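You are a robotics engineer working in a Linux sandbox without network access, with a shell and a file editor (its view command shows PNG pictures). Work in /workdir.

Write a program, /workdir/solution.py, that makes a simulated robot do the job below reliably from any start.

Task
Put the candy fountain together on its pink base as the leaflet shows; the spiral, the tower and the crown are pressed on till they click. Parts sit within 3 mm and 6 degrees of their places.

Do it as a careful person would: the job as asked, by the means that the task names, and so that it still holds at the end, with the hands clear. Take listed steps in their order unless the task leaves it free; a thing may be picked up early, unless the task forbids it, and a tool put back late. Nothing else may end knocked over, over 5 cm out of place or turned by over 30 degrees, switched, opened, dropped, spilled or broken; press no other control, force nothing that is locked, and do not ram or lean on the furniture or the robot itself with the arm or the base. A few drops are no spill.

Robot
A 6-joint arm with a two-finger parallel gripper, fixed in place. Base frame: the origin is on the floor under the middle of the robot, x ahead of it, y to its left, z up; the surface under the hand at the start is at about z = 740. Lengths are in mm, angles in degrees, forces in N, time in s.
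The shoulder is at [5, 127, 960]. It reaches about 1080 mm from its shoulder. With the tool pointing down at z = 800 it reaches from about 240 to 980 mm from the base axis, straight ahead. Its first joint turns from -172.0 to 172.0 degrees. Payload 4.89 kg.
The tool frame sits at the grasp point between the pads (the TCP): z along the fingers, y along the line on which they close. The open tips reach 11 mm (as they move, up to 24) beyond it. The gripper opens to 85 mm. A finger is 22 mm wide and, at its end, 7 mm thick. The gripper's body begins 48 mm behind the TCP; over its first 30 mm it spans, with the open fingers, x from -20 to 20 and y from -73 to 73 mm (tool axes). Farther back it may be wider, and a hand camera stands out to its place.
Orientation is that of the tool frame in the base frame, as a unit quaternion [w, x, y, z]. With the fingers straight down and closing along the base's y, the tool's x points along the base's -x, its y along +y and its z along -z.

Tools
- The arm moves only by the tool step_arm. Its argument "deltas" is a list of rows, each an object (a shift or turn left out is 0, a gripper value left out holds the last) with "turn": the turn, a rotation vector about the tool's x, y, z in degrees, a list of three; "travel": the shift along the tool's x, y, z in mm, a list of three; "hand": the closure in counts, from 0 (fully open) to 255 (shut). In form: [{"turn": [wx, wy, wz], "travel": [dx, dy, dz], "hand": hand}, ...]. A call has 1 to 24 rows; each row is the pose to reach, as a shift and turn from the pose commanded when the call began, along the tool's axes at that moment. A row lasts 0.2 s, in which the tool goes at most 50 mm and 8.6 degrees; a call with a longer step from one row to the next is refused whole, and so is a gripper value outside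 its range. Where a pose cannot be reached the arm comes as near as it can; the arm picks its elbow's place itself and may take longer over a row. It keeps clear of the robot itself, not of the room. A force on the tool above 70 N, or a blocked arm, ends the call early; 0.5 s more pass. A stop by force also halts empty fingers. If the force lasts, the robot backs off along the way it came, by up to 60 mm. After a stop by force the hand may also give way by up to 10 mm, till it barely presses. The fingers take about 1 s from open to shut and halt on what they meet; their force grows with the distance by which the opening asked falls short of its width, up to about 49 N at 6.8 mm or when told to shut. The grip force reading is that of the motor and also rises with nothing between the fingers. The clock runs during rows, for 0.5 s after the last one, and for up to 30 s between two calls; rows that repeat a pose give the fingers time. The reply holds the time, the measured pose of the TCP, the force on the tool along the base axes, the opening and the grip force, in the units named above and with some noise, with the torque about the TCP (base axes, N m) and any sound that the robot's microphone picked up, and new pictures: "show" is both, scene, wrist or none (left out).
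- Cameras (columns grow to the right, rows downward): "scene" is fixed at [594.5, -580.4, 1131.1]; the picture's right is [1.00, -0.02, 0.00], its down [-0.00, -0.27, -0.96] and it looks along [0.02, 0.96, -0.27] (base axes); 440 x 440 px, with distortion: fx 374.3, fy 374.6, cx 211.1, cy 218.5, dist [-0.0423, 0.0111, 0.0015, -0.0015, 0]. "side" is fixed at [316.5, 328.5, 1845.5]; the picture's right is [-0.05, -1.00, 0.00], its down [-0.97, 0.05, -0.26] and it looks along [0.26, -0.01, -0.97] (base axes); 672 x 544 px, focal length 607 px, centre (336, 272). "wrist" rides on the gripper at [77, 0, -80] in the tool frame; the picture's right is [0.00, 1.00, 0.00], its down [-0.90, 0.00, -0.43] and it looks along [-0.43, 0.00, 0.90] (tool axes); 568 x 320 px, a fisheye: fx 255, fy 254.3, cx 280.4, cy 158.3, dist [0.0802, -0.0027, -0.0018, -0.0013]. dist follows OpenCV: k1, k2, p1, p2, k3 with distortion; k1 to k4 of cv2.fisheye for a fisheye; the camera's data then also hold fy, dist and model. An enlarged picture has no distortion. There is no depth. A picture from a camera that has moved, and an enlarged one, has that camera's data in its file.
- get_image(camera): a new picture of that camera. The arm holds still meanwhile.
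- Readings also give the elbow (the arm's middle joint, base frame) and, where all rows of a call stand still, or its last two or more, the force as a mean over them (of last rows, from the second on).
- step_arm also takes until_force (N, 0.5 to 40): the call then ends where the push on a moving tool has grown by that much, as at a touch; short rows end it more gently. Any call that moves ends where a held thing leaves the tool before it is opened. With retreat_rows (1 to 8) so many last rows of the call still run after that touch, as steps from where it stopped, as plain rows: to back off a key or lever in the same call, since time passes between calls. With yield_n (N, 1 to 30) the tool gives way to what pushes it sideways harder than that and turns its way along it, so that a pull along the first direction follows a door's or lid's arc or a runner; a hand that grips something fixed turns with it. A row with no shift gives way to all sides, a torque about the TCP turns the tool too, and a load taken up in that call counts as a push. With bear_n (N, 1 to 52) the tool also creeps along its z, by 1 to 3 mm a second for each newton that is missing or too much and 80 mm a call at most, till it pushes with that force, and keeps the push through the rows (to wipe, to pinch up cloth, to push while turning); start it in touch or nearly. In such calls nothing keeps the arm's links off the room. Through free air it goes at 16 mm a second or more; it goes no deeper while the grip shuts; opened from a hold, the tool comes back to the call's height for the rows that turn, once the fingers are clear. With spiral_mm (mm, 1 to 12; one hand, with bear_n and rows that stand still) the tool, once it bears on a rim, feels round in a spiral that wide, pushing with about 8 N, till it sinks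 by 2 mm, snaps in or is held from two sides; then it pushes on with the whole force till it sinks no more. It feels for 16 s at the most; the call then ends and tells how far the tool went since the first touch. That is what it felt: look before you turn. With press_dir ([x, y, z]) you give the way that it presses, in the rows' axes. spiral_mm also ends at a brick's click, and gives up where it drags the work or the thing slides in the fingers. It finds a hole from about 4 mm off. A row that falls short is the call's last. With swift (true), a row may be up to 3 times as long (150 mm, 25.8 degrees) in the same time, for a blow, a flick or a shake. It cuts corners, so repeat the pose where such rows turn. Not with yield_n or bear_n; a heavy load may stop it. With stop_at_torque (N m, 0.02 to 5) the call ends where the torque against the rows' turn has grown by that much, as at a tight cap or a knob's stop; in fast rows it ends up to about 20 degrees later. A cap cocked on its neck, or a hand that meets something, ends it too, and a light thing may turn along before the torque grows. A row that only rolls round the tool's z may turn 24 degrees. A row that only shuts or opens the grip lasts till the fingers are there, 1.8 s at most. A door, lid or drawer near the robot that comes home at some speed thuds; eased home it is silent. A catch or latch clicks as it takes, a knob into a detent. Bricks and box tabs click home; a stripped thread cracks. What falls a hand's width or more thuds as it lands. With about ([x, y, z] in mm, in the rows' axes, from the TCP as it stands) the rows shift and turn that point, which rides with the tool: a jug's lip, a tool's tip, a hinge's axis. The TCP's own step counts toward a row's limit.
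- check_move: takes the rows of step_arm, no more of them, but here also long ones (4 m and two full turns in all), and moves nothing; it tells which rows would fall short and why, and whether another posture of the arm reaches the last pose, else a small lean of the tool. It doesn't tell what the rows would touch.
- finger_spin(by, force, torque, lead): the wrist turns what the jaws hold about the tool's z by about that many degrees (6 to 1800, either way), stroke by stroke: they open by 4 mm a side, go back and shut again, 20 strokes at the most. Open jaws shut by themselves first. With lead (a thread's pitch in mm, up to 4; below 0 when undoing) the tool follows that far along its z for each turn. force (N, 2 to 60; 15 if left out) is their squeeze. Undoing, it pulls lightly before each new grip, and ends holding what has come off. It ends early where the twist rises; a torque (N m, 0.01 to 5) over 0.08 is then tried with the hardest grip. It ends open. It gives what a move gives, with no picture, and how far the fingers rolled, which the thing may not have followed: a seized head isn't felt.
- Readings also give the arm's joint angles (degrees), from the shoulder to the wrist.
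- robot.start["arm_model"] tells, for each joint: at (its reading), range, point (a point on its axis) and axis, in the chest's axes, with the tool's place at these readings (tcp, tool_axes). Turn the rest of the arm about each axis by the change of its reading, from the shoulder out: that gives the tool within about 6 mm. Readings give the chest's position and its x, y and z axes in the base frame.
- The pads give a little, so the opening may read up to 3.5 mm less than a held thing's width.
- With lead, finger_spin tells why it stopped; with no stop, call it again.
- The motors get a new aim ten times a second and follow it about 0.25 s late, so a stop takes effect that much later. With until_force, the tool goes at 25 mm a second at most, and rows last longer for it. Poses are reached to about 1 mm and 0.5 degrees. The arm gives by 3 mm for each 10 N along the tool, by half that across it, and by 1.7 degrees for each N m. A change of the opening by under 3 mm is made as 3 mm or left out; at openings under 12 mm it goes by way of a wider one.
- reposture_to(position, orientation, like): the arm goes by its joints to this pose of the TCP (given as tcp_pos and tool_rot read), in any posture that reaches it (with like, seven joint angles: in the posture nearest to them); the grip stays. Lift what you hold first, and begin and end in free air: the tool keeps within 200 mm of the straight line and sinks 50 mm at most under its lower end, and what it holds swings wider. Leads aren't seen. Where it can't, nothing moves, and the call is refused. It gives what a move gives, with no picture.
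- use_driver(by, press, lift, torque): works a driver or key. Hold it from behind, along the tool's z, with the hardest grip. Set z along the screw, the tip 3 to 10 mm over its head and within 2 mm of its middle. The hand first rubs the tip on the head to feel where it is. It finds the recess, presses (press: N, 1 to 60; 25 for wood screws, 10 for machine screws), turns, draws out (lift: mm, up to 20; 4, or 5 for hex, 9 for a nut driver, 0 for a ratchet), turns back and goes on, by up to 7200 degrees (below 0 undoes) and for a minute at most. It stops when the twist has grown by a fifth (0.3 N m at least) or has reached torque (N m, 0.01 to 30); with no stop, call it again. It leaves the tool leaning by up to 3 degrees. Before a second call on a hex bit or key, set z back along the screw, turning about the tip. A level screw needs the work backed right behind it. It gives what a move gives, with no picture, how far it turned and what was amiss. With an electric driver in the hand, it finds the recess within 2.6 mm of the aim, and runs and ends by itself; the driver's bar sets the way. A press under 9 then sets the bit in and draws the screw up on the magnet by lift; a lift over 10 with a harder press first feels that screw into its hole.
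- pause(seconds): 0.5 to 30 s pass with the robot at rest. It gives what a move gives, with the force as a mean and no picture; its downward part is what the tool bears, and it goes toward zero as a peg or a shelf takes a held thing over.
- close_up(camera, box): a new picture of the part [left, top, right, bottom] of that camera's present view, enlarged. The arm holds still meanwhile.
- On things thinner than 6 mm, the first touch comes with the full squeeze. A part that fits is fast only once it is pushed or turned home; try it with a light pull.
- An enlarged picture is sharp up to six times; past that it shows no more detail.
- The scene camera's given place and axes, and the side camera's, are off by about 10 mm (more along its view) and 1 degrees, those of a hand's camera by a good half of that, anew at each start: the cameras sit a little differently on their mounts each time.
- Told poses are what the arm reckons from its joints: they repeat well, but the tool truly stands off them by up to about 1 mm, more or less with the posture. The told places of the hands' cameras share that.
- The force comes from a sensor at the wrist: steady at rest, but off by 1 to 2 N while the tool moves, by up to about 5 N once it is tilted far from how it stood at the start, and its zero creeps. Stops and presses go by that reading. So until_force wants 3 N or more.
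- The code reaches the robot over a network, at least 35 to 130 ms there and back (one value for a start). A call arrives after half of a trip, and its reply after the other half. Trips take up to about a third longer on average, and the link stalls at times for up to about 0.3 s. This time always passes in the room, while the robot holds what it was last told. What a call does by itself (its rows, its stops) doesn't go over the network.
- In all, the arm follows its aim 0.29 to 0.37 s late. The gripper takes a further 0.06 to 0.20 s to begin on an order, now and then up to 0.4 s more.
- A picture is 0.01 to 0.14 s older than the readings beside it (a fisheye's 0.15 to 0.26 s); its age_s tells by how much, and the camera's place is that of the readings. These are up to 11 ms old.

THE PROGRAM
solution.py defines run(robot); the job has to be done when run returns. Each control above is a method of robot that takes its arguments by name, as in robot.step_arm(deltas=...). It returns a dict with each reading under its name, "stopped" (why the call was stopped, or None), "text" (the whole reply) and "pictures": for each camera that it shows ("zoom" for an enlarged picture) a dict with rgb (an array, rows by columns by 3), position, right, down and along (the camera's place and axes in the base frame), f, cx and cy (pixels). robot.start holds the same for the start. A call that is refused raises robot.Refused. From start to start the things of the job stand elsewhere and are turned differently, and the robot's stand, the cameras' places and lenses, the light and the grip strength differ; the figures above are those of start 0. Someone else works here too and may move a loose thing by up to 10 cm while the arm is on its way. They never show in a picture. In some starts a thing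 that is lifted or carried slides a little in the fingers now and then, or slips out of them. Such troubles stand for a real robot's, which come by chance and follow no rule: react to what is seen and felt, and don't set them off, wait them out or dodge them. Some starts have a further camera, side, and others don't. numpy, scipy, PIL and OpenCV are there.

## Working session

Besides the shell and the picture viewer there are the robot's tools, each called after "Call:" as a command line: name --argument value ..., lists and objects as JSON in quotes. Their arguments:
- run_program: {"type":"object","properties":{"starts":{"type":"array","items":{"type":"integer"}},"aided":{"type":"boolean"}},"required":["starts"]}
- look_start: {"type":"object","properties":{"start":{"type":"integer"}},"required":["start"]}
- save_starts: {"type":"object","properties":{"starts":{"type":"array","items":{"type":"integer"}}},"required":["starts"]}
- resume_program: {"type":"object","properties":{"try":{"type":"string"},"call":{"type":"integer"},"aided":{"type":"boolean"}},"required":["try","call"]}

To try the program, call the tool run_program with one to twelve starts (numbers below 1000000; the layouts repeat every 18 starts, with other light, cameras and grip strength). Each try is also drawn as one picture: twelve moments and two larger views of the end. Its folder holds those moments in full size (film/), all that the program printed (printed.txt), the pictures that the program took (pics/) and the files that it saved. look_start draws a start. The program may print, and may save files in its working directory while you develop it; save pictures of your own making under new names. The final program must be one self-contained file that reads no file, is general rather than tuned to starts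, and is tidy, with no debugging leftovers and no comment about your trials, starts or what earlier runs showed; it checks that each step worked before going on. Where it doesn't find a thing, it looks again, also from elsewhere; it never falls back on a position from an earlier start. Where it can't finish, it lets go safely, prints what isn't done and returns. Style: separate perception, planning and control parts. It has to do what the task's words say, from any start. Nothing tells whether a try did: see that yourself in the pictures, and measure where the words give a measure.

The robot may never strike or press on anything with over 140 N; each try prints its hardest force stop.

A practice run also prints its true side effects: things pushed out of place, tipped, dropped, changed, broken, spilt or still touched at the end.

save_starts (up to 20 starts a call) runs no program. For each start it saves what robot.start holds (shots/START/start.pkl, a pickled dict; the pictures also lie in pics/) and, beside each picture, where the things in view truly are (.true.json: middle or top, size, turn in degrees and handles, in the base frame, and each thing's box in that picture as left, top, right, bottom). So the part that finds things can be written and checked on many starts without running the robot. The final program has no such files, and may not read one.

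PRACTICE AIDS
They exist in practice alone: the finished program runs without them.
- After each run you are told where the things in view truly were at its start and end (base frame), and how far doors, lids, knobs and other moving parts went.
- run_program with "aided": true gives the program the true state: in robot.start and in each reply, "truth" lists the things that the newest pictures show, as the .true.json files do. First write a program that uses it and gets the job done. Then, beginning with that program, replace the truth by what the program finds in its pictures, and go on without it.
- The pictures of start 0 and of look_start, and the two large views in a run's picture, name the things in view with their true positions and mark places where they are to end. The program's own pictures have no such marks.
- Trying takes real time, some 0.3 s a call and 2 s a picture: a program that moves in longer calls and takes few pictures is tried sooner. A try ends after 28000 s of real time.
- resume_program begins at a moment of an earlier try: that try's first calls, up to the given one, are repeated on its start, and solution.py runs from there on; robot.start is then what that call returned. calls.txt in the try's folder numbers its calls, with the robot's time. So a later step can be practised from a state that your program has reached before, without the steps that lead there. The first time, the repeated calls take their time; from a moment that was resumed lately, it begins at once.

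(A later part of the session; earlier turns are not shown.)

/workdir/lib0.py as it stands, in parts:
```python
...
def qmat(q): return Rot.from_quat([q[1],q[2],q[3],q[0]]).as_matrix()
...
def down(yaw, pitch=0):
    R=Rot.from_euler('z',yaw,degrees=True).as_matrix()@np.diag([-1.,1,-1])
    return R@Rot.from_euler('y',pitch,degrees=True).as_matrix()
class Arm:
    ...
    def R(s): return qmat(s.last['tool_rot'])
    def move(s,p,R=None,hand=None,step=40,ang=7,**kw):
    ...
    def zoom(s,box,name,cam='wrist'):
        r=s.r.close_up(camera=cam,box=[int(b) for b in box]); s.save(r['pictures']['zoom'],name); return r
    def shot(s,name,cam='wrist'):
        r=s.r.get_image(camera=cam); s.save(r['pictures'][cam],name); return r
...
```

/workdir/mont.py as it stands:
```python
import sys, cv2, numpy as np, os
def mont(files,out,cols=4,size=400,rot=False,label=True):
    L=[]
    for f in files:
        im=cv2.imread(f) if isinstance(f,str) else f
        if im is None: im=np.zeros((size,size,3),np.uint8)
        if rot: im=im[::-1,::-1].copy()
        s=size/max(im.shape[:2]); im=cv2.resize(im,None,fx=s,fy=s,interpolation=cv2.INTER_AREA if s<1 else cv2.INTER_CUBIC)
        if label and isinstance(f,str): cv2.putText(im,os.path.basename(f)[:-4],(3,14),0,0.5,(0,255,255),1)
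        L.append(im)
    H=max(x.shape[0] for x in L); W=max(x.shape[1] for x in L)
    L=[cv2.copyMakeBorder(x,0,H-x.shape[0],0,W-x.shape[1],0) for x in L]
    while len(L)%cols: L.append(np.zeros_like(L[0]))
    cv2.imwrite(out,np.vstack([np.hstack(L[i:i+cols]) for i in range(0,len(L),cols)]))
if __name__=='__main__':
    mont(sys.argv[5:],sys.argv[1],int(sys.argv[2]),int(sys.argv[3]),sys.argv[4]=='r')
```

View /workdir/view/a.png

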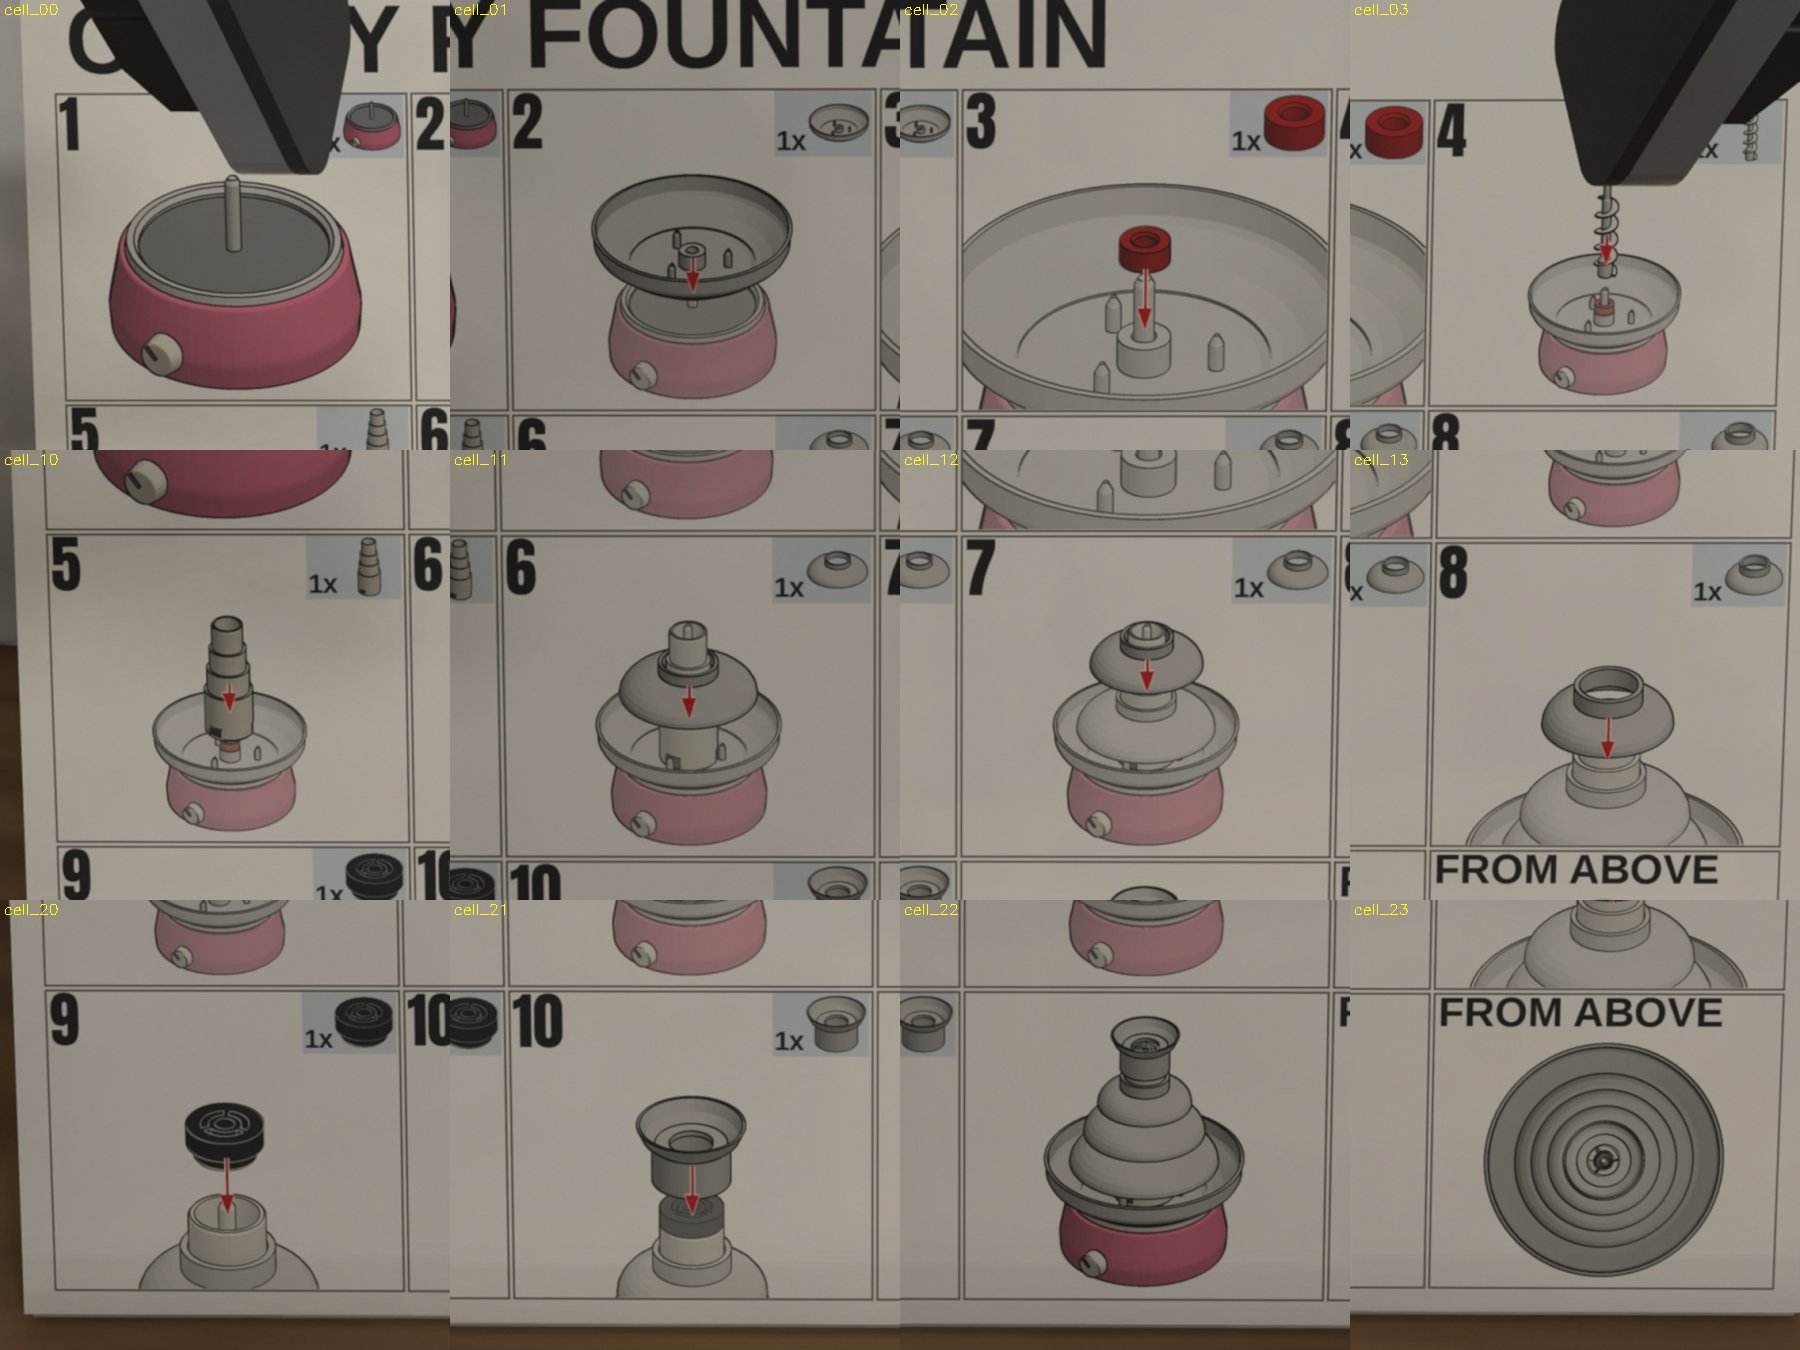

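View /workdir/view/b.png

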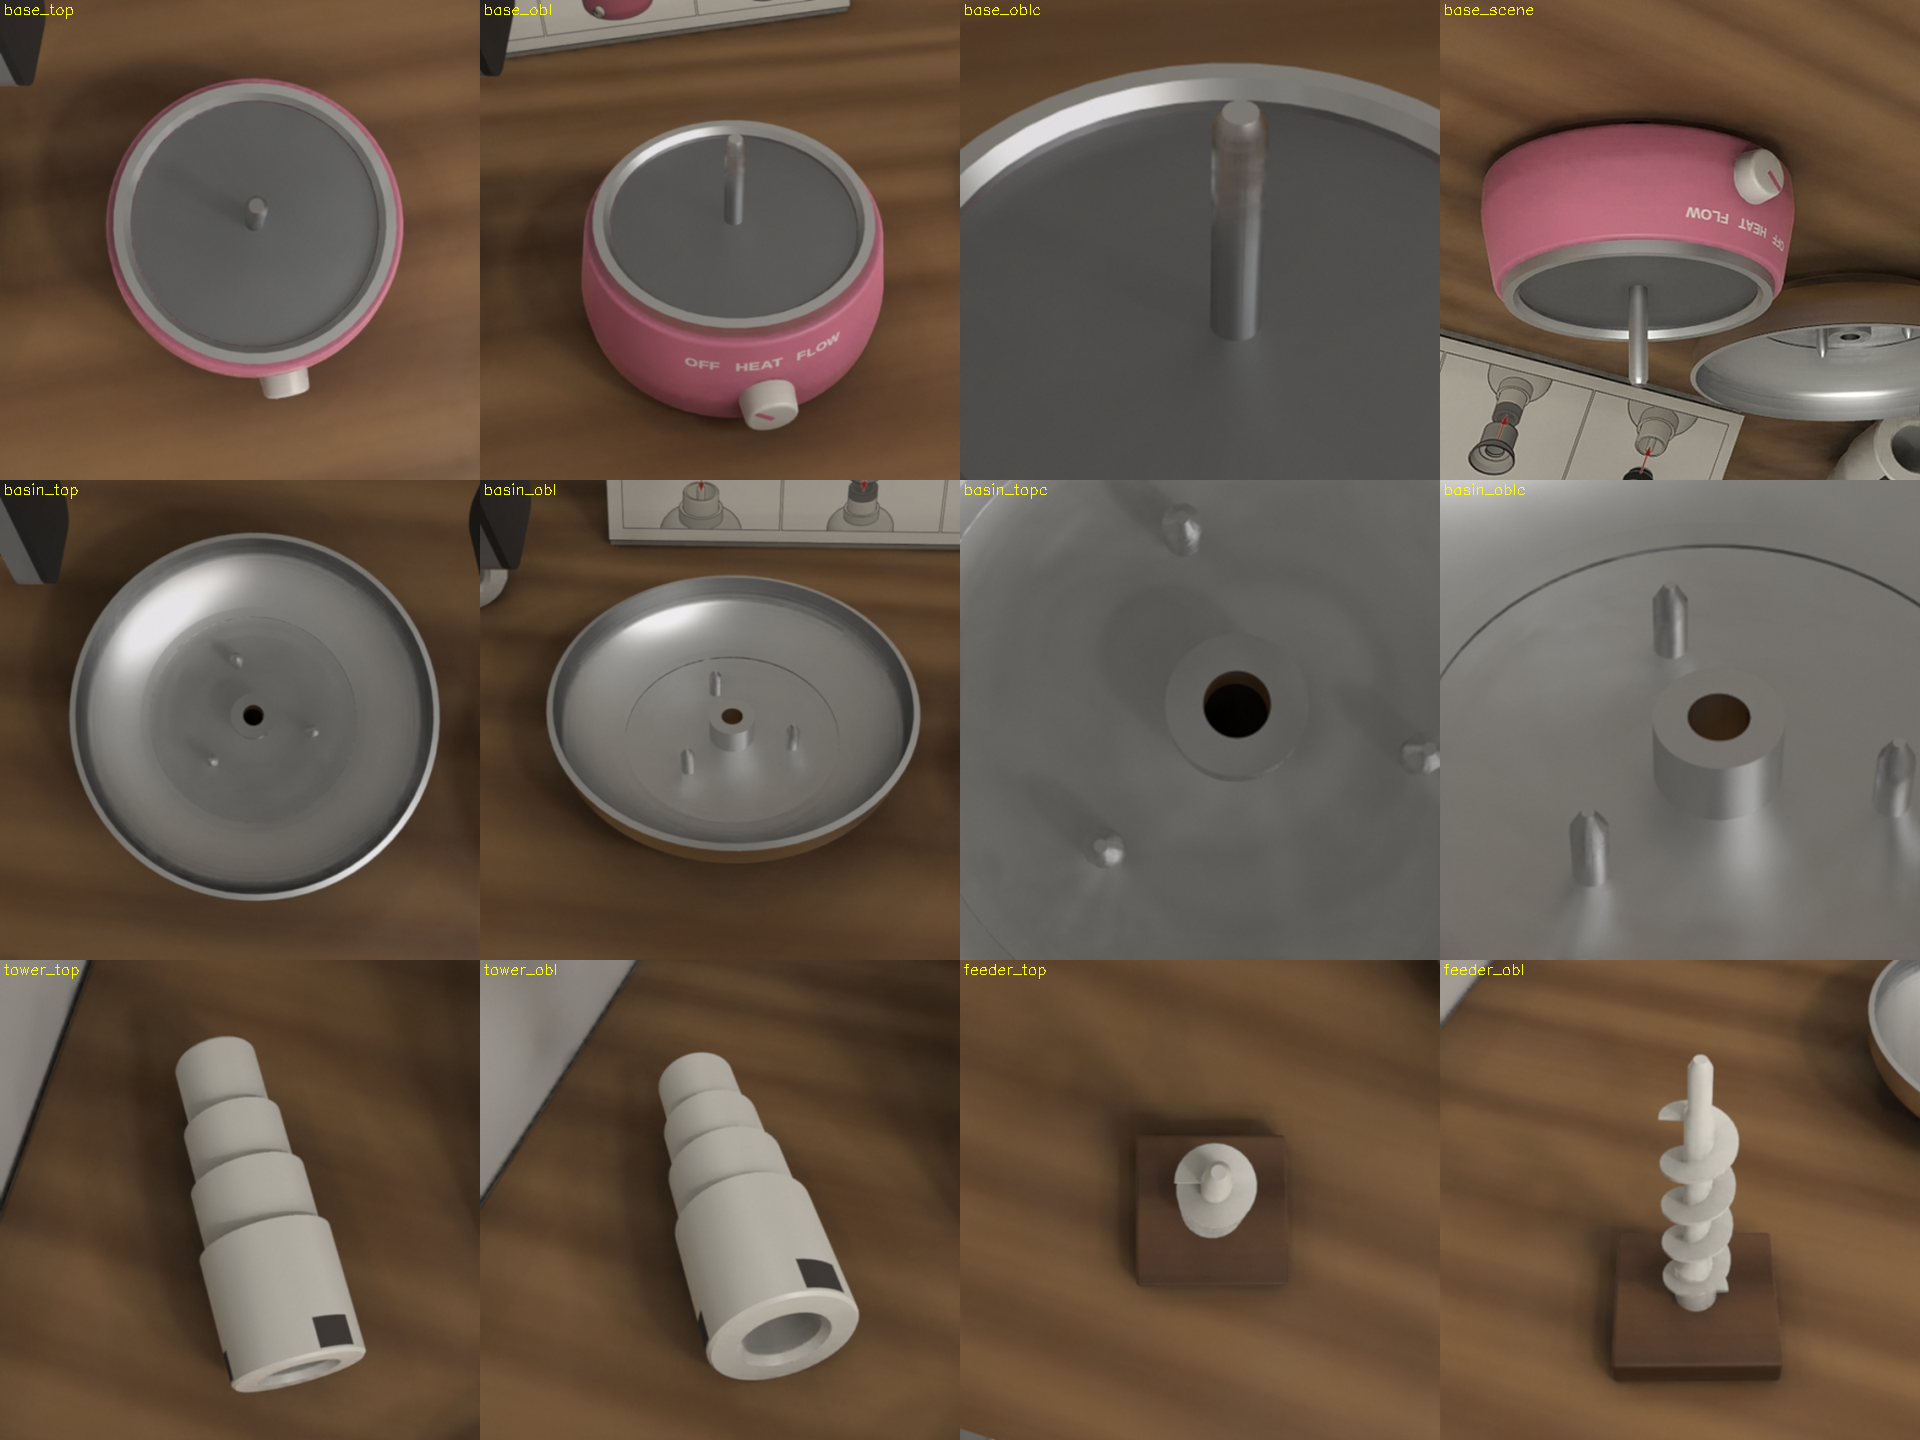

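```bash
cd /workdir; cd runs/003_start0; python3 - <<'EOF'
import cv2
for n in ['base','basin','tower','feeder','seal','large','medium','small','guide','crown']:
    im=cv2.imread(n+'_scene.png'); cv2.imwrite(n+'_sc.png',im[::-1,::-1])
EOF
python3 ../../mont.py ../../view/b.png 5 380 r seal_top.png guide_top.png crown_top.png small_top.png large_top.png seal_obl.png guide_obl.png crown_obl.png small_obl.png large_obl.png seal_sc.png guide_sc.png crown_sc.png small_sc.png large_sc.png basin_sc.png feeder_sc.png tower_sc.png medium_sc.png medium_obl.png
```

```text
(no output)
```

View /workdir/view/b.png

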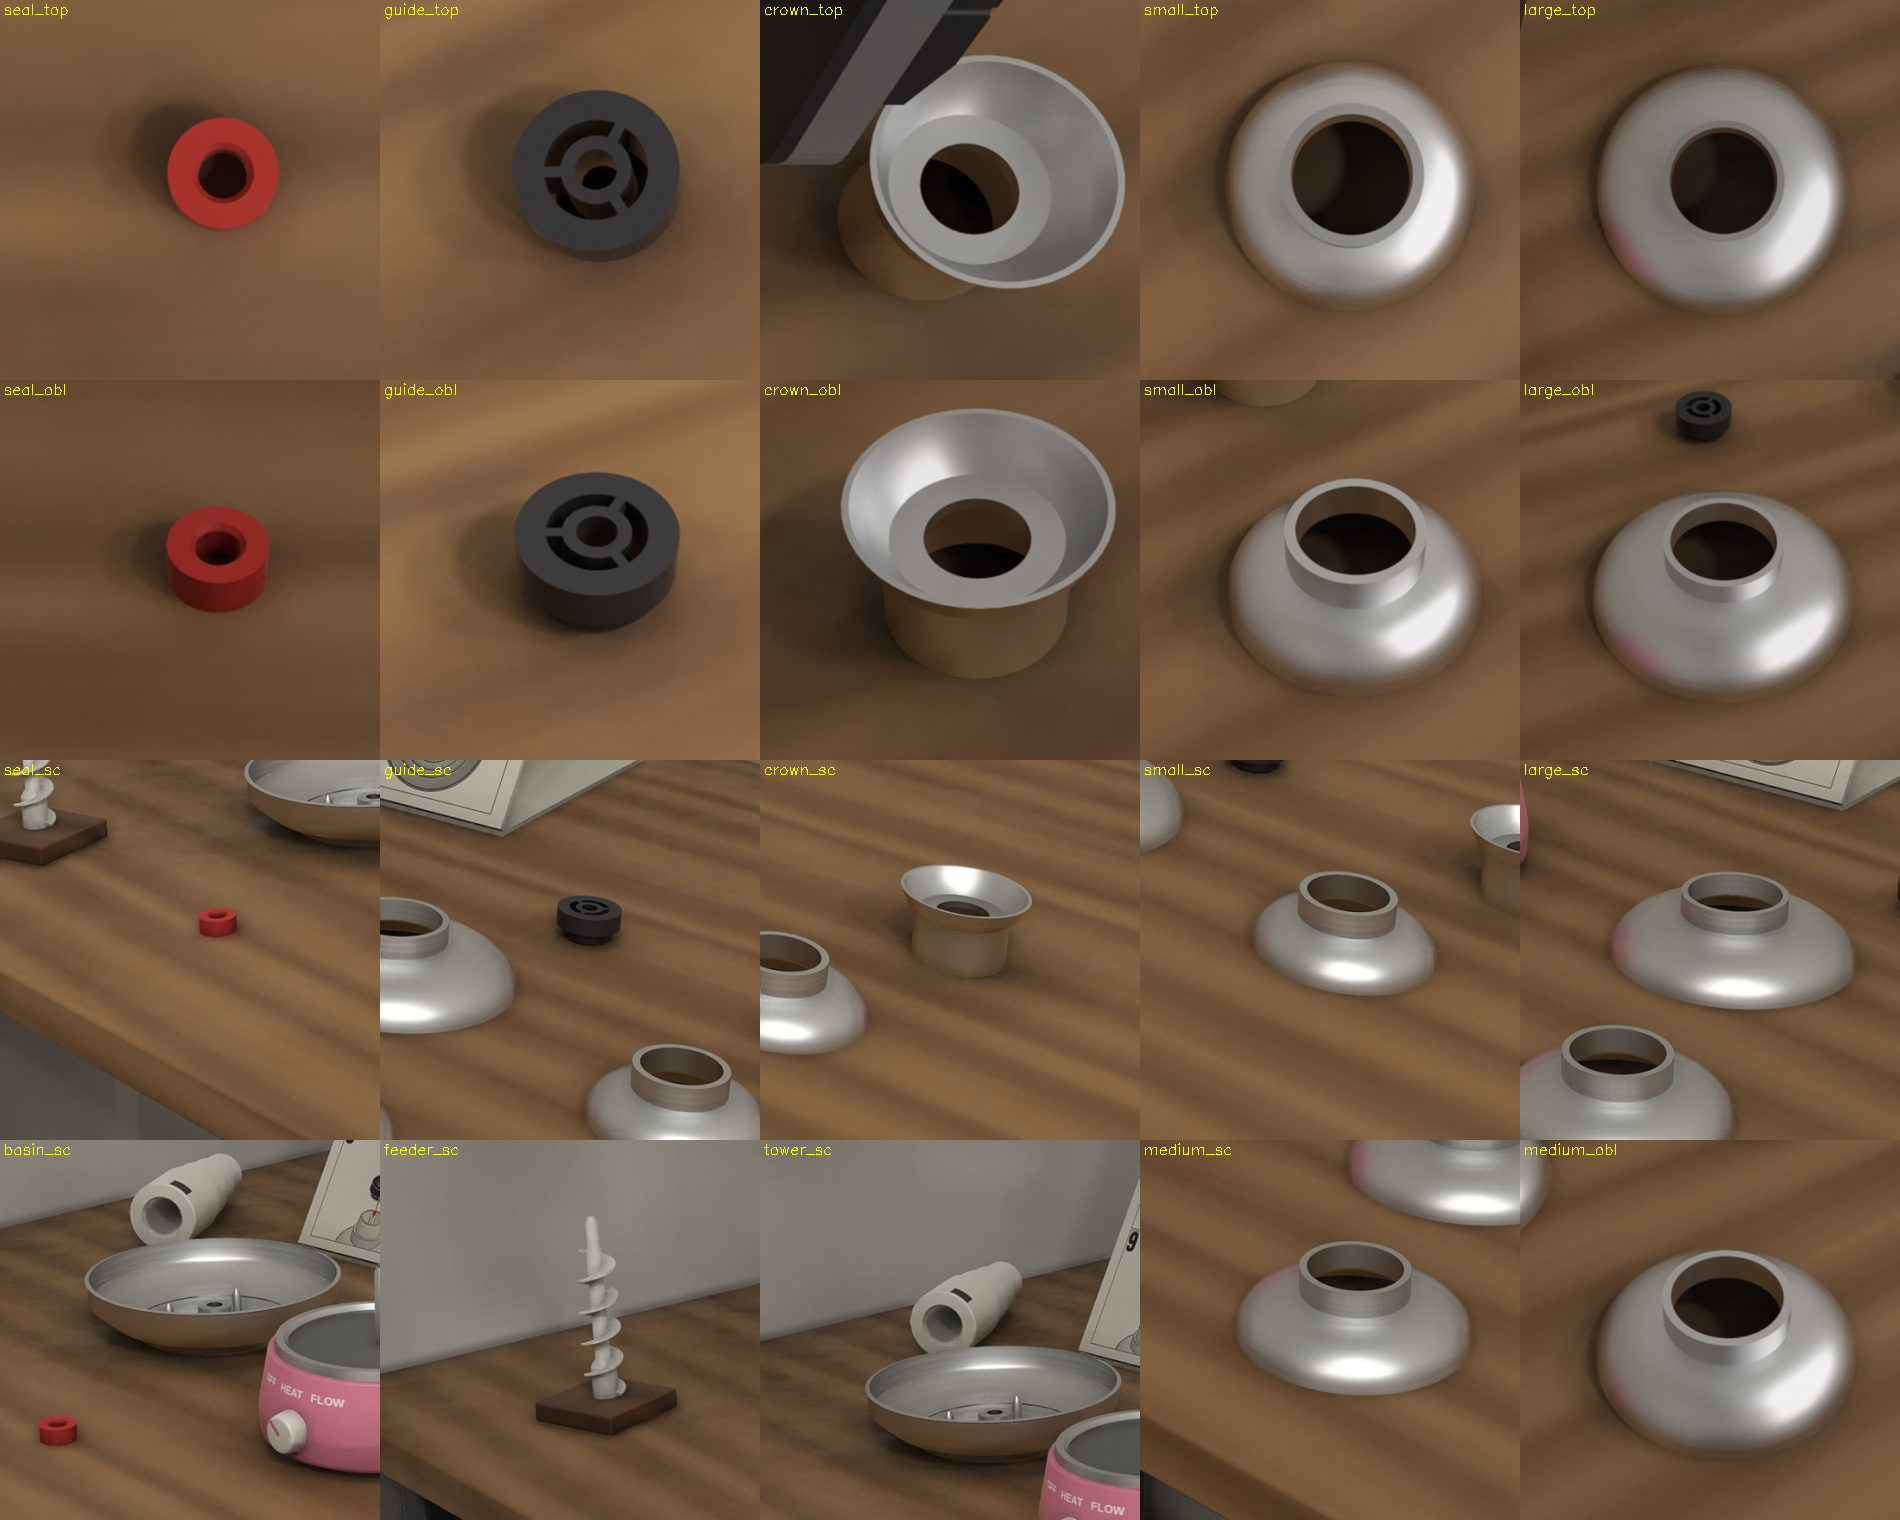

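Call:
save_starts --starts '[18,19,23,32,1000,1001,1002,1003,1004,1005,50000,50001,50002,50003,900000,900001,900002,900003,900004,900005]'

```text
shots/18: start.pkl, pics/000_scene.true.json, pics/000_wrist.true.json, pics/000_side.true.json
shots/19: start.pkl, pics/000_scene.true.json, pics/000_wrist.true.json, pics/000_side.true.json
shots/23: start.pkl, pics/000_scene.true.json, pics/000_wrist.true.json, pics/000_side.true.json
shots/32: start.pkl, pics/000_scene.true.json, pics/000_wrist.true.json, pics/000_side.true.json
shots/1000: start.pkl, pics/000_scene.true.json, pics/000_wrist.true.json, pics/000_side.true.json
shots/1001: start.pkl, pics/000_scene.true.json, pics/000_wrist.true.json, pics/000_side.true.json
shots/1002: start.pkl, pics/000_scene.true.json, pics/000_wrist.true.json, pics/000_side.true.json
shots/1003: start.pkl, pics/000_scene.true.json, pics/000_wrist.true.json, pics/000_side.true.json
shots/1004: start.pkl, pics/000_scene.true.json, pics/000_wrist.true.json, pics/000_side.true.json
shots/1005: start.pkl, pics/000_scene.true.json, pics/000_wrist.true.json, pics/000_side.true.json
shots/50000: start.pkl, pics/000_scene.true.json, pics/000_wrist.true.json, pics/000_side.true.json
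shots/50001: start.pkl, pics/000_scene.true.json, pics/000_wrist.true.json, pics/000_side.true.json
shots/50002: start.pkl, pics/000_scene.true.json, pics/000_wrist.true.json, pics/000_side.true.json
shots/50003: start.pkl, pics/000_scene.true.json, pics/000_wrist.true.json, pics/000_side.true.json
shots/900000: start.pkl, pics/000_scene.true.json, pics/000_wrist.true.json, pics/000_side.true.json
shots/900001: start.pkl, pics/000_scene.true.json, pics/000_wrist.true.json, pics/000_side.true.json
shots/900002: start.pkl, pics/000_scene.true.json, pics/000_wrist.true.json, pics/000_side.true.json
shots/900003: start.pkl, pics/000_scene.true.json, pics/000_wrist.true.json, pics/000_side.true.json
shots/900004: start.pkl, pics/000_scene.true.json, pics/000_wrist.true.json, pics/000_side.true.json
shots/900005: start.pkl, pics/000_scene.true.json, pics/000_wrist.true.json, pics/000_side.true.json
```

```bash
cd /workdir; python3 -c "
import pickle, json, glob
import numpy as np, cv2
for i in [0,18,900000,1,19,900001,5,23,900005,14,32,1004,50000,10,1000]:
    s=pickle.load(open(f'shots/{i}/start.pkl','rb'))
    T={}
    for f in glob.glob(f'shots/{i}/pics/*.true.json'):
        for t in json.load(open(f))['things']: T[t['name']]=t
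    print(i,i%18, s['tcp_pos'], list(s['pictures']), s['pictures']['scene']['position'], s['pictures']['side']['position'], s['pictures']['wrist']['f'], s['pictures']['wrist']['rgb'].shape, T['fountain base']['centre'],T['fountain tower']['centre'],T['fountain tower']['yaw'])
from lib0 import *
for i in [0,18,900000,1,19,900001,5,23,900005,14,32,1004,50000,10,1000]:
    s=pickle.load(open(f'shots/{i}/start.pkl','rb'))
    p=s['pictures']['wrist']; R=qmat(s['tool_rot'])
    print(i,np.round(R.T@(p['position']-s['tcp_pos']),1),np.round(R.T@p['along'],3),np.round(R.T@p['right'],3),p['f'],p['fy'],p['cx'],p['cy'],p['dist'])
for i in [1,13,9]:
    s=pickle.load(open(f'shots/{i}/start.pkl','rb')); print(s['arm_model'])
"
```

```text
0 0 [430.4, 307.1, 1060.6] ['scene', 'wrist', 'side'] [ 594.5 -580.4 1131.1] [ 316.5  328.5 1845.5] 255.0 (320, 568, 3) [583.0, 382.0, 787.0] [445.0, 789.0, 765.0] 75.0
18 0 [267.5, 456.0, 1033.2] ['scene', 'wrist', 'side'] [ 872.6 -490.  1232.3] [ 345.2   72.5 2179.7] 255.0 (320, 568, 3) [583.0, 382.0, 787.0] [445.0, 789.0, 765.0] 75.0
900000 0 [368.7, 457.6, 1024.4] ['scene', 'wrist', 'side'] [ 638.  -589.3 1062. ] [ 379.8 -139.7 2120.1] 255.0 (320, 568, 3) [583.0, 382.0, 787.0] [445.0, 789.0, 765.0] 75.0
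1 1 [505.9, 78.5, 1079.2] ['scene', 'wrist', 'side'] [ 924.3 -272.  1278.7] [ 553.   507.8 1807. ] 255.0 (320, 568, 3) [601.0, 565.0, 787.0] [371.0, 521.0, 765.0] 170.0
19 1 [516.7, 217.8, 1019.3] ['scene', 'wrist', 'side'] [1101.6 -570.1 1354.4] [ 267.6  369.5 1762.8] 255.0 (320, 568, 3) [601.0, 565.0, 787.0] [371.0, 520.0, 765.0] 170.0
900001 1 [375.8, 300.9, 1086.2] ['scene', 'wrist', 'side'] [1065.5 -649.5 1158.3] [ 612.2  136.6 1753.4] 255.0 (320, 568, 3) [601.0, 565.0, 787.0] [371.0, 520.0, 765.0] 170.0
5 5 [559.3, 38.4, 1047.8] ['scene', 'wrist', 'side'] [ 926.6 -690.  1398.2] [ 379.3  144.3 1798.3] 255.0 (320, 568, 3) [585.0, 429.0, 787.0] [462.0, 598.0, 765.0] 44.0
23 5 [142.9, 538.4, 1085.5] ['scene', 'wrist', 'side'] [ 731.4 -445.9 1146.7] [ 343.6  461.6 1840.4] 255.0 (320, 568, 3) [585.0, 429.0, 787.0] [462.0, 598.0, 765.0] 44.0
900005 5 [468.4, 337.7, 1005.6] ['scene', 'wrist', 'side'] [ 780.4 -446.1 1089.6] [ 374.7  267.7 1830.3] 255.0 (320, 568, 3) [585.0, 429.0, 787.0] [462.0, 598.0, 765.0] 44.0
14 14 [613.1, 88.6, 1097.9] ['scene', 'wrist', 'side'] [ 323.6 -768.1 1278.2] [ 506.6  -12.5 1778.8] 255.0 (320, 568, 3) [790.0, -169.0, 787.0] [867.0, -1.0, 765.0] 110.0
32 14 [480.8, 109.3, 1102.7] ['scene', 'wrist', 'side'] [ 413.7 -828.1 1265.9] [ 450.5 -100.4 1760.8] 255.0 (320, 568, 3) [791.0, -169.0, 787.0] [867.0, -1.0, 765.0] 111.0
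1004 14 [558.1, -53.5, 1088.2] ['scene', 'wrist', 'side'] [ 253.7 -760.2 1175.1] [ 483.9  -44.  2139.6] 255.0 (320, 568, 3) [791.0, -169.0, 787.0] [867.0, -1.0, 765.0] 111.0
50000 14 [456.0, -407.7, 1081.5] ['scene', 'wrist', 'side'] [ 471.5 -910.3 1205.4] [ 541.8 -172.6 1818.3] 255.0 (320, 568, 3) [791.0, -169.0, 787.0] [867.0, -1.0, 765.0] 111.0
10 10 [354.4, 313.3, 1017.3] ['scene', 'wrist', 'side'] [ 625.2 -909.1 1110.7] [ 200.7  309.3 1790.5] 255.0 (320, 568, 3) [487.0, 451.0, 787.0] [444.0, 749.0, 765.0] -142.0
1000 10 [620.7, 76.1, 1006.4] ['scene', 'wrist', 'side'] [  623.3 -1224.9  1526.2] [ 225.6  131.2 1778. ] 255.0 (320, 568, 3) [487.0, 451.0, 787.0] [444.0, 749.0, 765.0] -142.0
0 [ 76.6  -0.4 -79.9] [-0.431  0.001  0.902] [ 0.001  1.    -0.001] 255.0 254.3 280.4 158.3 [ 0.0802 -0.0027 -0.0018 -0.0013]
18 [ 76.8  -0.3 -80.1] [-0.43  -0.001  0.903] [0.    1.    0.001] 255.0 254.3 280.4 158.3 [ 0.0802 -0.0027 -0.0018 -0.0013]
900000 [ 77.2  -0.3 -80.1] [-0.429  0.     0.903] [ 0.  1. -0.] 255.0 254.3 280.4 158.3 [ 0.0802 -0.0027 -0.0018 -0.0013]
1 [ 76.6  -0.4 -80.1] [-0.43  -0.001  0.903] [-0.001  1.     0.001] 255.0 254.3 280.4 158.3 [ 0.0802 -0.0027 -0.0018 -0.0013]
19 [ 78.8  -0.4 -79. ] [-0.43  -0.002  0.903] [0.    1.    0.002] 255.0 254.3 280.4 158.3 [ 0.0802 -0.0027 -0.0018 -0.0013]
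900001 [ 76.5  -0.4 -80. ] [-0.43   0.002  0.903] [ 0.003  1.    -0.001] 255.0 254.3 280.4 158.3 [ 0.0802 -0.0027 -0.0018 -0.0013]
5 [ 76.7   0.5 -80.2] [-0.432 -0.     0.902] [-0.  1.  0.] 255.0 254.3 280.4 158.3 [ 0.0802 -0.0027 -0.0018 -0.0013]
23 [ 77.5   0.1 -80.1] [-0.43   0.001  0.903] [ 0.001  1.    -0.001] 255.0 254.3 280.4 158.3 [ 0.0802 -0.0027 -0.0018 -0.0013]
900005 [ 76.4  -0.3 -80. ] [-0.43  -0.003  0.903] [-0.003  1.     0.002] 255.0 254.3 280.4 158.3 [ 0.0802 -0.0027 -0.0018 -0.0013]
14 [ 77.3   0.2 -80.2] [-0.429  0.001  0.903] [-0.     1.    -0.001] 255.0 254.3 280.4 158.3 [ 0.0802 -0.0027 -0.0018 -0.0013]
32 [ 77.2  -0.4 -80. ] [-0.429 -0.001  0.903] [-0.002  1.     0.001] 255.0 254.3 280.4 158.3 [ 0.0802 -0.0027 -0.0018 -0.0013]
1004 [ 77.5   0.4 -79.8] [-0.432 -0.001  0.902] [0.002 1.    0.001] 255.0 254.3 280.4 158.3 [ 0.0802 -0.0027 -0.0018 -0.0013]
50000 [ 76.4   0.  -80. ] [-0.43   0.     0.903] [-0.001  1.    -0.   ] 255.0 254.3 280.4 158.3 [ 0.0802 -0.0027 -0.0018 -0.0013]
10 [ 77.1   0.4 -80. ] [-0.429  0.     0.903] [0.001 1.    0.   ] 255.0 254.3 280.4 158.3 [ 0.0802 -0.0027 -0.0018 -0.0013]
1000 [ 76.5  -0.2 -80.2] [-0.431 -0.001  0.902] [-0.002  1.     0.   ] 255.0 254.3 280.4 158.3 [ 0.0802 -0.0027 -0.0018 -0.0013]
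{'at': [-7.26, -7.42, 0.0, 106.24, 98.82, 90.01, -7.3], 'range': [[-170.0, 170.0], [-95.0, 112.0], [0.0, 0.0], [2.0, 164.0], [-66.0, 273.0], [-170.0, 170.0], [-175.0, 175.0]], 'point': [[60.0, 0.0, 0.0], [77.5, 136.9, 0.0], [77.5, 136.9, 0.0], [6.4, 13.9, 421.4], [390.7, -35.1, 361.3], [406.7, 90.9, 361.3], [505.9, 78.2, 261.4]], 'axis': [[0.0, 0.0, 1.0], [0.1265, 0.992, 0.0], [0.0, 0.0, 0.0], [0.1265, 0.992, 0.0], [-0.1265, -0.992, 0.0], [-0.992, 0.1265, -0.0001], [0.0, -0.0001, -1.0]], 'slides': [False, False, False, False, False, False, False], 'tcp': [506.0, 78.2, 119.3], 'tool_axes': [[-1.0, -0.0006, 0.0], [-0.0006, 1.0, -0.0001], [0.0, -0.0001, -1.0]]}
{'at': [-97.86, 5.9, 0.0, 89.05, 94.96, 90.02, -97.85], 'range': [[-170.0, 170.0], [-95.0, 112.0], [0.0, 0.0], [2.0, 164.0], [-66.0, 273.0], [-170.0, 170.0], [-175.0, 175.0]], 'point': [[60.0, 0.0, 0.0], [196.7, -18.9, 0.0], [196.7, -18.9, 0.0], [61.0, -44.2, 422.7], [7.6, -431.1, 389.0], [133.4, -448.5, 389.0], [119.7, -547.6, 289.0]], 'axis': [[0.0, 0.0, 1.0], [0.9906, -0.1367, 0.0], [0.0, 0.0, 0.0], [0.9906, -0.1367, 0.0], [-0.9906, 0.1367, 0.0], [0.1367, 0.9906, -0.0003], [-0.0003, -0.0003, -1.0]], 'slides': [False, False, False, False, False, False, False], 'tcp': [119.6, -547.6, 146.9], 'tool_axes': [[-1.0, 0.0002, 0.0003], [0.0002, 1.0, -0.0003], [-0.0003, -0.0003, -1.0]]}
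{'at': [66.46, -5.48, 0.0, 106.87, 101.44, 90.03, 66.47], 'range': [[-170.0, 170.0], [-95.0, 112.0], [0.0, 0.0], [2.0, 164.0], [-66.0, 273.0], [-170.0, 170.0], [-175.0, 175.0]], 'point': [[60.0, 0.0, 0.0], [-66.5, 55.1, 0.0], [-66.5, 55.1, 0.0], [37.4, -34.4, 423.1], [190.8, 317.9, 345.7], [74.4, 368.6, 345.7], [114.4, 460.4, 245.8]], 'axis': [[0.0, 0.0, 1.0], [-0.9168, 0.3993, 0.0], [0.0, 0.0, 0.0], [-0.9168, 0.3993, 0.0], [0.9168, -0.3993, 0.0], [-0.3993, -0.9168, -0.001], [0.0009, 0.0007, -1.0]], 'slides': [False, False, False, False, False, False, False], 'tcp': [114.5, 460.5, 103.7], 'tool_axes': [[-1.0, 0.0001, -0.0009], [0.0001, 1.0, 0.0007], [0.0009, 0.0007, -1.0]]}
```

```bash
cd /workdir; ls -l --time-style=full-iso runs/003_start0/solution.py runs/003_start0/film.png runs/003_start0/pics/000_scene.png runs/003_start0/leaf.png runs/003_start0/peg_scene.png; python3 -c "
from lib0 import *
import glob
for f in sorted(glob.glob('runs/003_start0/*_top.pkl')+glob.glob('runs/003_start0/*_obl.pkl')+glob.glob('runs/003_start0/cell_0*.pkl')):
    d=pickle.load(open(f,'rb')); p=d['pic']; R=d['R']
    print(f[-16:],np.round(R.T@(p['position']-d['p']),1),np.round(R.T@p['along'],4),np.round(R.T@p['right'],4),p['f'],p['cx'],p['cy'],p['rgb'].shape)
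"
```

```text
-rw-r--r-- 1 agent agent 1118533 1970-01-01 00:00:00.000000000 +0000 runs/003_start0/film.png
-rw-r--r-- 1 agent agent  220973 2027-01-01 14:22:24.562511250 +0000 runs/003_start0/leaf.png
-rw-r--r-- 1 agent agent  187979 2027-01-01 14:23:59.674515262 +0000 runs/003_start0/peg_scene.png
-rw-r--r-- 1 agent agent  236612 1970-01-01 00:00:00.000000000 +0000 runs/003_start0/pics/000_scene.png
-rw-r--r-- 1 agent agent    4320 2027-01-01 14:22:19.536120997 +0000 runs/003_start0/solution.py
rt0/base_obl.pkl [ 76.4   0.1 -80.5] [-0.4294  0.0011  0.9032] [ 1.200e-03  9.999e-01 -8.000e-04] 800.8 280.0 288.6 (568, 568, 3)
rt0/base_top.pkl [ 76.7  -0.2 -79.8] [-4.305e-01 -3.000e-04  9.027e-01] [0.0015 0.9999 0.0012] 733.1 288.5 293.1 (568, 568, 3)
t0/basin_obl.pkl [ 77.   -0.5 -80.1] [-0.4315  0.0014  0.9021] [ 0.001  1.    -0.001] 727.8 283.5 289.8 (568, 568, 3)
t0/basin_top.pkl [ 77.5  -0.8 -80.1] [-0.4318  0.0011  0.9019] [ 7.e-04  1.e+00 -1.e-03] 664.8 281.9 287.8 (568, 568, 3)
art0/cell_00.pkl [ 77.   -0.4 -79.9] [-4.308e-01 -4.000e-04  9.025e-01] [-2.e-04  1.e+00  3.e-04] 1587.8 -363.3 -27.7 (568, 568, 3)
art0/cell_01.pkl [ 77.   -0.4 -79.9] [-4.310e-01 -7.000e-04  9.024e-01] [-4.000e-04  9.999e-01  5.000e-04] 1658.1 62.8 -43.5 (568, 568, 3)
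art0/cell_02.pkl [ 77.1  -0.4 -79.9] [-4.310e-01 -7.000e-04  9.024e-01] [-5.e-04  1.e+00  6.e-04] 1660.5 528.0 -44.3 (568, 568, 3)
art0/cell_03.pkl [ 77.1  -0.4 -79.9] [-4.310e-01 -8.000e-04  9.024e-01] [-4.e-04  1.e+00  7.e-04] 1575.3 946.8 -33.0 (568, 568, 3)
t0/crown_obl.pkl [ 76.6  -0.6 -80.2] [-0.4304  0.0012  0.9026] [ 6.e-04  1.e+00 -1.e-03] 2043.0 287.2 294.5 (568, 568, 3)
t0/crown_top.pkl [ 77.3  -0.5 -80.1] [-4.314e-01  5.000e-04  9.021e-01] [1.5e-03 1.0e+00 2.0e-04] 1792.2 1351.8 -94.1 (568, 568, 3)
0/feeder_obl.pkl [ 76.8  -0.2 -80.2] [-4.299e-01  1.000e-04  9.029e-01] [1.8e-03 1.0e+00 7.0e-04] 1022.3 285.5 293.7 (568, 568, 3)
0/feeder_top.pkl [ 77.6   0.1 -79.9] [-4.316e-01 -7.000e-04  9.020e-01] [-9.e-04  1.e+00  4.e-04] 947.1 285.4 289.2 (568, 568, 3)
t0/guide_obl.pkl [ 76.7  -0.3 -80.2] [-0.4312  0.0013  0.9023] [ 4.0e-04  1.0e+00 -1.3e-03] 2118.9 291.4 298.9 (568, 568, 3)
t0/guide_top.pkl [ 76.6  -0.3 -79.9] [-0.4299  0.001   0.9028] [ 1.300e-03  9.999e-01 -5.000e-04] 2118.9 -21.8 94.8 (568, 568, 3)
t0/large_obl.pkl [ 76.9  -0.5 -80. ] [-4.306e-01  7.000e-04  9.025e-01] [-1.e-04  1.e+00 -1.e-03] 949.4 289.5 291.2 (568, 568, 3)
t0/large_top.pkl [ 76.8  -0.5 -79.6] [-4.305e-01  9.000e-04  9.027e-01] [ 7.e-04  1.e+00 -7.e-04] 868.8 287.3 292.5 (568, 568, 3)
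0/medium_obl.pkl [ 77.1  -0.5 -80.2] [-4.308e-01  8.000e-04  9.024e-01] [ 4.e-04  1.e+00 -8.e-04] 1158.9 288.2 297.3 (568, 568, 3)
0/medium_top.pkl [ 77.   -0.3 -79.9] [-4.317e-01 -7.000e-04  9.021e-01] [-2.0000e-04  1.0001e+00  7.0000e-04] 1073.7 285.6 285.1 (568, 568, 3)
art0/peg_obl.pkl [ 77.2  -0.  -80.3] [-0.4318  0.0011  0.9019] [2.800e-03 9.999e-01 2.000e-04] 1853.2 282.9 297.0 (568, 568, 3)
art0/peg_top.pkl [ 77.3  -0.6 -79.8] [-0.4319  0.0015  0.9018] [ 1.9e-03  1.0e+00 -9.0e-04] 1715.2 283.0 289.5 (568, 568, 3)
rt0/seal_obl.pkl [ 77.   -0.3 -79.9] [-0.4295  0.0012  0.903 ] [ 1.100e-03  9.999e-01 -8.000e-04] 2118.9 283.3 294.9 (568, 568, 3)
rt0/seal_top.pkl [ 77.1  -0.1 -80. ] [-4.302e-01 -1.000e-04  9.027e-01] [0.0021 1.     0.0011] 2118.9 286.8 294.9 (568, 568, 3)
t0/small_obl.pkl [ 76.8  -0.5 -80.2] [-0.4298  0.002   0.9028] [ 0.0014  0.9999 -0.0016] 1476.2 280.0 297.4 (568, 568, 3)
t0/small_top.pkl [ 76.9  -0.6 -79.9] [-0.4299  0.0014  0.9029] [ 4.0e-04  1.0e+00 -1.3e-03] 1358.9 294.4 291.2 (568, 568, 3)
t0/tower_obl.pkl [ 77.3  -0.1 -79.9] [-4.323e-01 -2.000e-04  9.017e-01] [3.e-04 1.e+00 4.e-04] 900.1 287.2 286.8 (568, 568, 3)
t0/tower_top.pkl [ 77.7  -0.3 -80.3] [-4.300e-01  4.000e-04  9.029e-01] [1.3e-03 1.0e+00 2.0e-04] 908.4 299.8 63.1 (568, 568, 3)
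```

```bash
cd /workdir; cat >> lib0.py <<'EOF'
    def rows(s,rows,**kw):
        s.last=s.r.step_arm(deltas=rows,**kw); return s.last
    def goto(s,p,R=None,**kw):
        if R is None: R=s.R
        s.move(p,R,**kw)
        if not s.last['stopped']: s.move(p,R)
    def hand(s,w=None,c=None):
        if c is None: c=int(round(np.clip(255*(1-w/85.),0,255)))
        return s.rows([{'hand':c}])
    def brief(s,tag=''):
        l=s.last
        extra=[x for x in l['text'].split('\n') if x.split(':')[0] not in('time_s','tcp_pos','tool_rot','wrist_force','ft_torque','opening','grip_force','joint angles','elbow','chest position','chest axes',"joints allow a turn about the tool's z of")]
        print(tag,l['time_s'],l['tcp_pos'],'F',l['wrist_force'],'T',l['ft_torque'],'o',l['opening'],l['grip_force'],'|',l['stopped'],extra)
    def truth(s,name=None,cam='scene'):
        r=s.r.get_image(camera=cam)
        T={t['name']:t for t in r['truth']}
        if name: 
            t=T.get(name); print('   truth',name,t and (t['centre'],t['tilt'],t['yaw'],t['foot_top_z']))
        return T
    def scene(s,X,name,h=45,cam='scene'):
        pic=s.r.start['pictures'][cam]
        v=np.array([pic['right'],pic['down'],pic['along']])@(np.array(X)-pic['position'])
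        u=pic['cx']+pic['f']*v[0]/v[2]; w=pic['cy']+pic['f']*v[1]/v[2]
        s.zoom([u-h,w-h,u+h,w+h],name,cam)
def ext(w): return 10.5+np.sqrt(57**2-(w/2-5)**2)-43
EOF
cat lib0.py > solution.py; cat >> solution.py <<'EOF'
def run(robot):
    a=Arm(robot)
    T={t['name']:t for t in robot.start['truth']}
    a.move([530,230,900],down(20))
    for i in range(4):
        a.last=robot.pause(seconds=0.5); a.brief('pause'); print(a.last['tool_rot'],a.last['joint angles'])
        r=robot.get_image(camera='wrist'); p=r['pictures']['wrist']; print(p['position'],p['along'],p['right'])
    for c in [0,50,100,130,160,190,210,230,255]:
        a.hand(c=c); a.brief(f'hand {c}')
        a.goto([530,230,775],down(20))
        a.move([530,230,745],until_force=4,step=3); a.brief('touch')
        a.last=robot.pause(seconds=0.5); a.brief('pause')
        a.move([530,230,800]); a.shot(f'fing_{c}')
        if c in(0,100,190): a.scene([530,230,830],f'sc_{c}',60)
    r=robot.check_move(deltas=[{'travel':[-600,0,0]}]); print(r)
EOF
```

```text
(no output)
```

Call:
run_program --starts '[0]' --aided true

```text
start 0: the program ran to its end; ended at 71 s after 76 calls; force stops 0; side effects: none; picture: runs/005_start0/film.png
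truly, at the start (base frame, mm): fountain base middle [583.0, 382.0, 787.0], turned -45.0 degrees; fountain basin middle [480.0, 559.0, 758.0], turned 36.0 degrees; spindle seal middle [411.0, 379.0, 744.0], turned 42.0 degrees; large tier middle [745.0, 261.0, 756.0], turned -36.0 degrees; medium tier middle [672.0, 109.0, 754.0], turned -77.0 degrees; small tier middle [840.0, 120.0, 753.0], turned 133.0 degrees; spiral guide middle [853.0, 309.0, 748.0], turned -9.0 degrees; spiral feeder middle [278.0, 519.0, 808.0], turned -27.0 degrees; fountain tower middle [445.0, 789.0, 765.0], turned 75.0 degrees; fountain crown middle [936.0, 165.0, 756.0], turned -4.0 degrees; drying peg middle [278.0, 519.0, 753.0], turned -27.0 degrees
truly, at the end (base frame, mm): fountain base middle [583.0, 382.0, 787.0], turned -45.0 degrees; fountain basin middle [480.0, 559.0, 758.0], turned 36.0 degrees; spindle seal middle [411.0, 379.0, 744.0], turned 42.0 degrees; large tier middle [745.0, 261.0, 756.0], turned -36.0 degrees; medium tier middle [672.0, 109.0, 754.0], turned -77.0 degrees; small tier middle [840.0, 120.0, 753.0], turned 133.0 degrees; spiral guide middle [853.0, 309.0, 748.0], turned -9.0 degrees; spiral feeder middle [278.0, 519.0, 808.0], turned -27.0 degrees; fountain tower middle [445.0, 789.0, 765.0], turned 75.0 degrees; fountain crown middle [936.0, 165.0, 756.0], turned -4.0 degrees; drying peg middle [278.0, 519.0, 753.0], turned -27.0 degrees
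ean force: [-0.54, -0.71, -0.52]']
touch 68.6 [530.0, 229.7, 764.3] F [-0.4, -0.2, 1.8] T [0.03, -0.04, 0.01] o 0.0 38.9 | stopped in row 6: the force on the tool changed by as much as was asked; the commanded pose now lies on the row's line, as far along as the tool got ["stopped in row 6: the force on the tool changed by as much as was asked; the commanded pose now lies on the row's line, as far along as the tool got"]
pause 69.7 [530.0, 229.7, 764.3] F [-0.1, -0.2, 1.0] T [0.05, -0.01, 0.01] o 0.0 38.9 | None ['mean force: [-0.3, -0.1, 1.19]']
{'stopped': None, 'text': 'would fall short: row 1 (row 1: joint 3 at its end (1 is at the shoulder); short by 199.0 mm and 0.0 degrees; no clear posture reaches the last pose from here)', 'would fall short': 'row 1 (row 1: joint 3 at its end (1 is at the shoulder); short by 199.0 mm and 0.0 degrees; no clear posture reaches the last pose from here)', 'truth': [{'name': 'fountain base', 'centre': [583.0, 382.0, 787.0], 'size': [134.0, 142.0, 95.0], 'yaw': -45.0, 'tilt': 0, 'foot_top_z': [740.0, 835.0]}, {'name': 'fountain basin', 'centre': [480.0, 559.0, 758.0], 'size': [156.0, 156.0, 36.0], 'yaw': 36.0, 'tilt': 0, 'foot_top_z': [740.0, 776.0]}, {'name': 'spindle seal', 'centre': [411.0, 379.0, 744.0], 'size': [20.0, 20.0, 9.0], 'yaw': 42.0, 'tilt': 0, 'foot_top_z': [740.0, 749.0]}, {'name': 'large tier', 'centre': [745.0, 261.0, 756.0], 'size': [121.0, 121.0, 32.0], 'yaw': -36.0, 'tilt': 0, 'foot_top_z': [740.0, 772.0]}, {'name': 'medium tier', 'centre': [672.0, 109.0, 754.0], 'size': [99.0, 99.0, 29.0], 'yaw': -77.0, 'tilt': 0, 'foot_top_z': [740.0, 769.0]}, {'name': 'small tier', 'centre': [840.0, 120.0, 753.0], 'size': [77.0, 77.0, 26.0], 'yaw': 133.0, 'tilt': 0, 'foot_top_z': [740.0, 766.0]}, {'name': 'spiral guide', 'centre':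 [853.0, 309.0, 748.0], 'size': [32.0, 32.0, 16.0], 'yaw': -9.0, 'tilt': 0, 'foot_top_z': [740.0, 756.0]}, {'name': 'spiral feeder', 'centre': [278.0, 519.0, 808.0], 'size': [24.0, 24.0, 112.0], 'yaw': -27.0, 'tilt': 0, 'foot_top_z': [752.0, 864.0]}, {'name': 'fountain tower', 'centre': [445.0, 789.0, 765.0], 'size': [50.0, 50.0, 128.0], 'yaw': 75.0, 'tilt': 90, 'foot_top_z': [740.0, 790.0]}, {'name': 'fountain crown', 'centre': [936.0, 165.0, 756.0], 'size': [54.0, 54.0, 32.0], 'yaw': -4.0, 'tilt': 0, 'foot_top_z': [740.0, 772.0]}, {'name': 'drying peg', 'centre': [278.0, 519.0, 753.0], 'size': [60.0, 60.0, 26.0], 'yaw': -27.0, 'tilt': 0, 'foot_top_z': [740.0, 766.0]}], 'pictures': {}}
```

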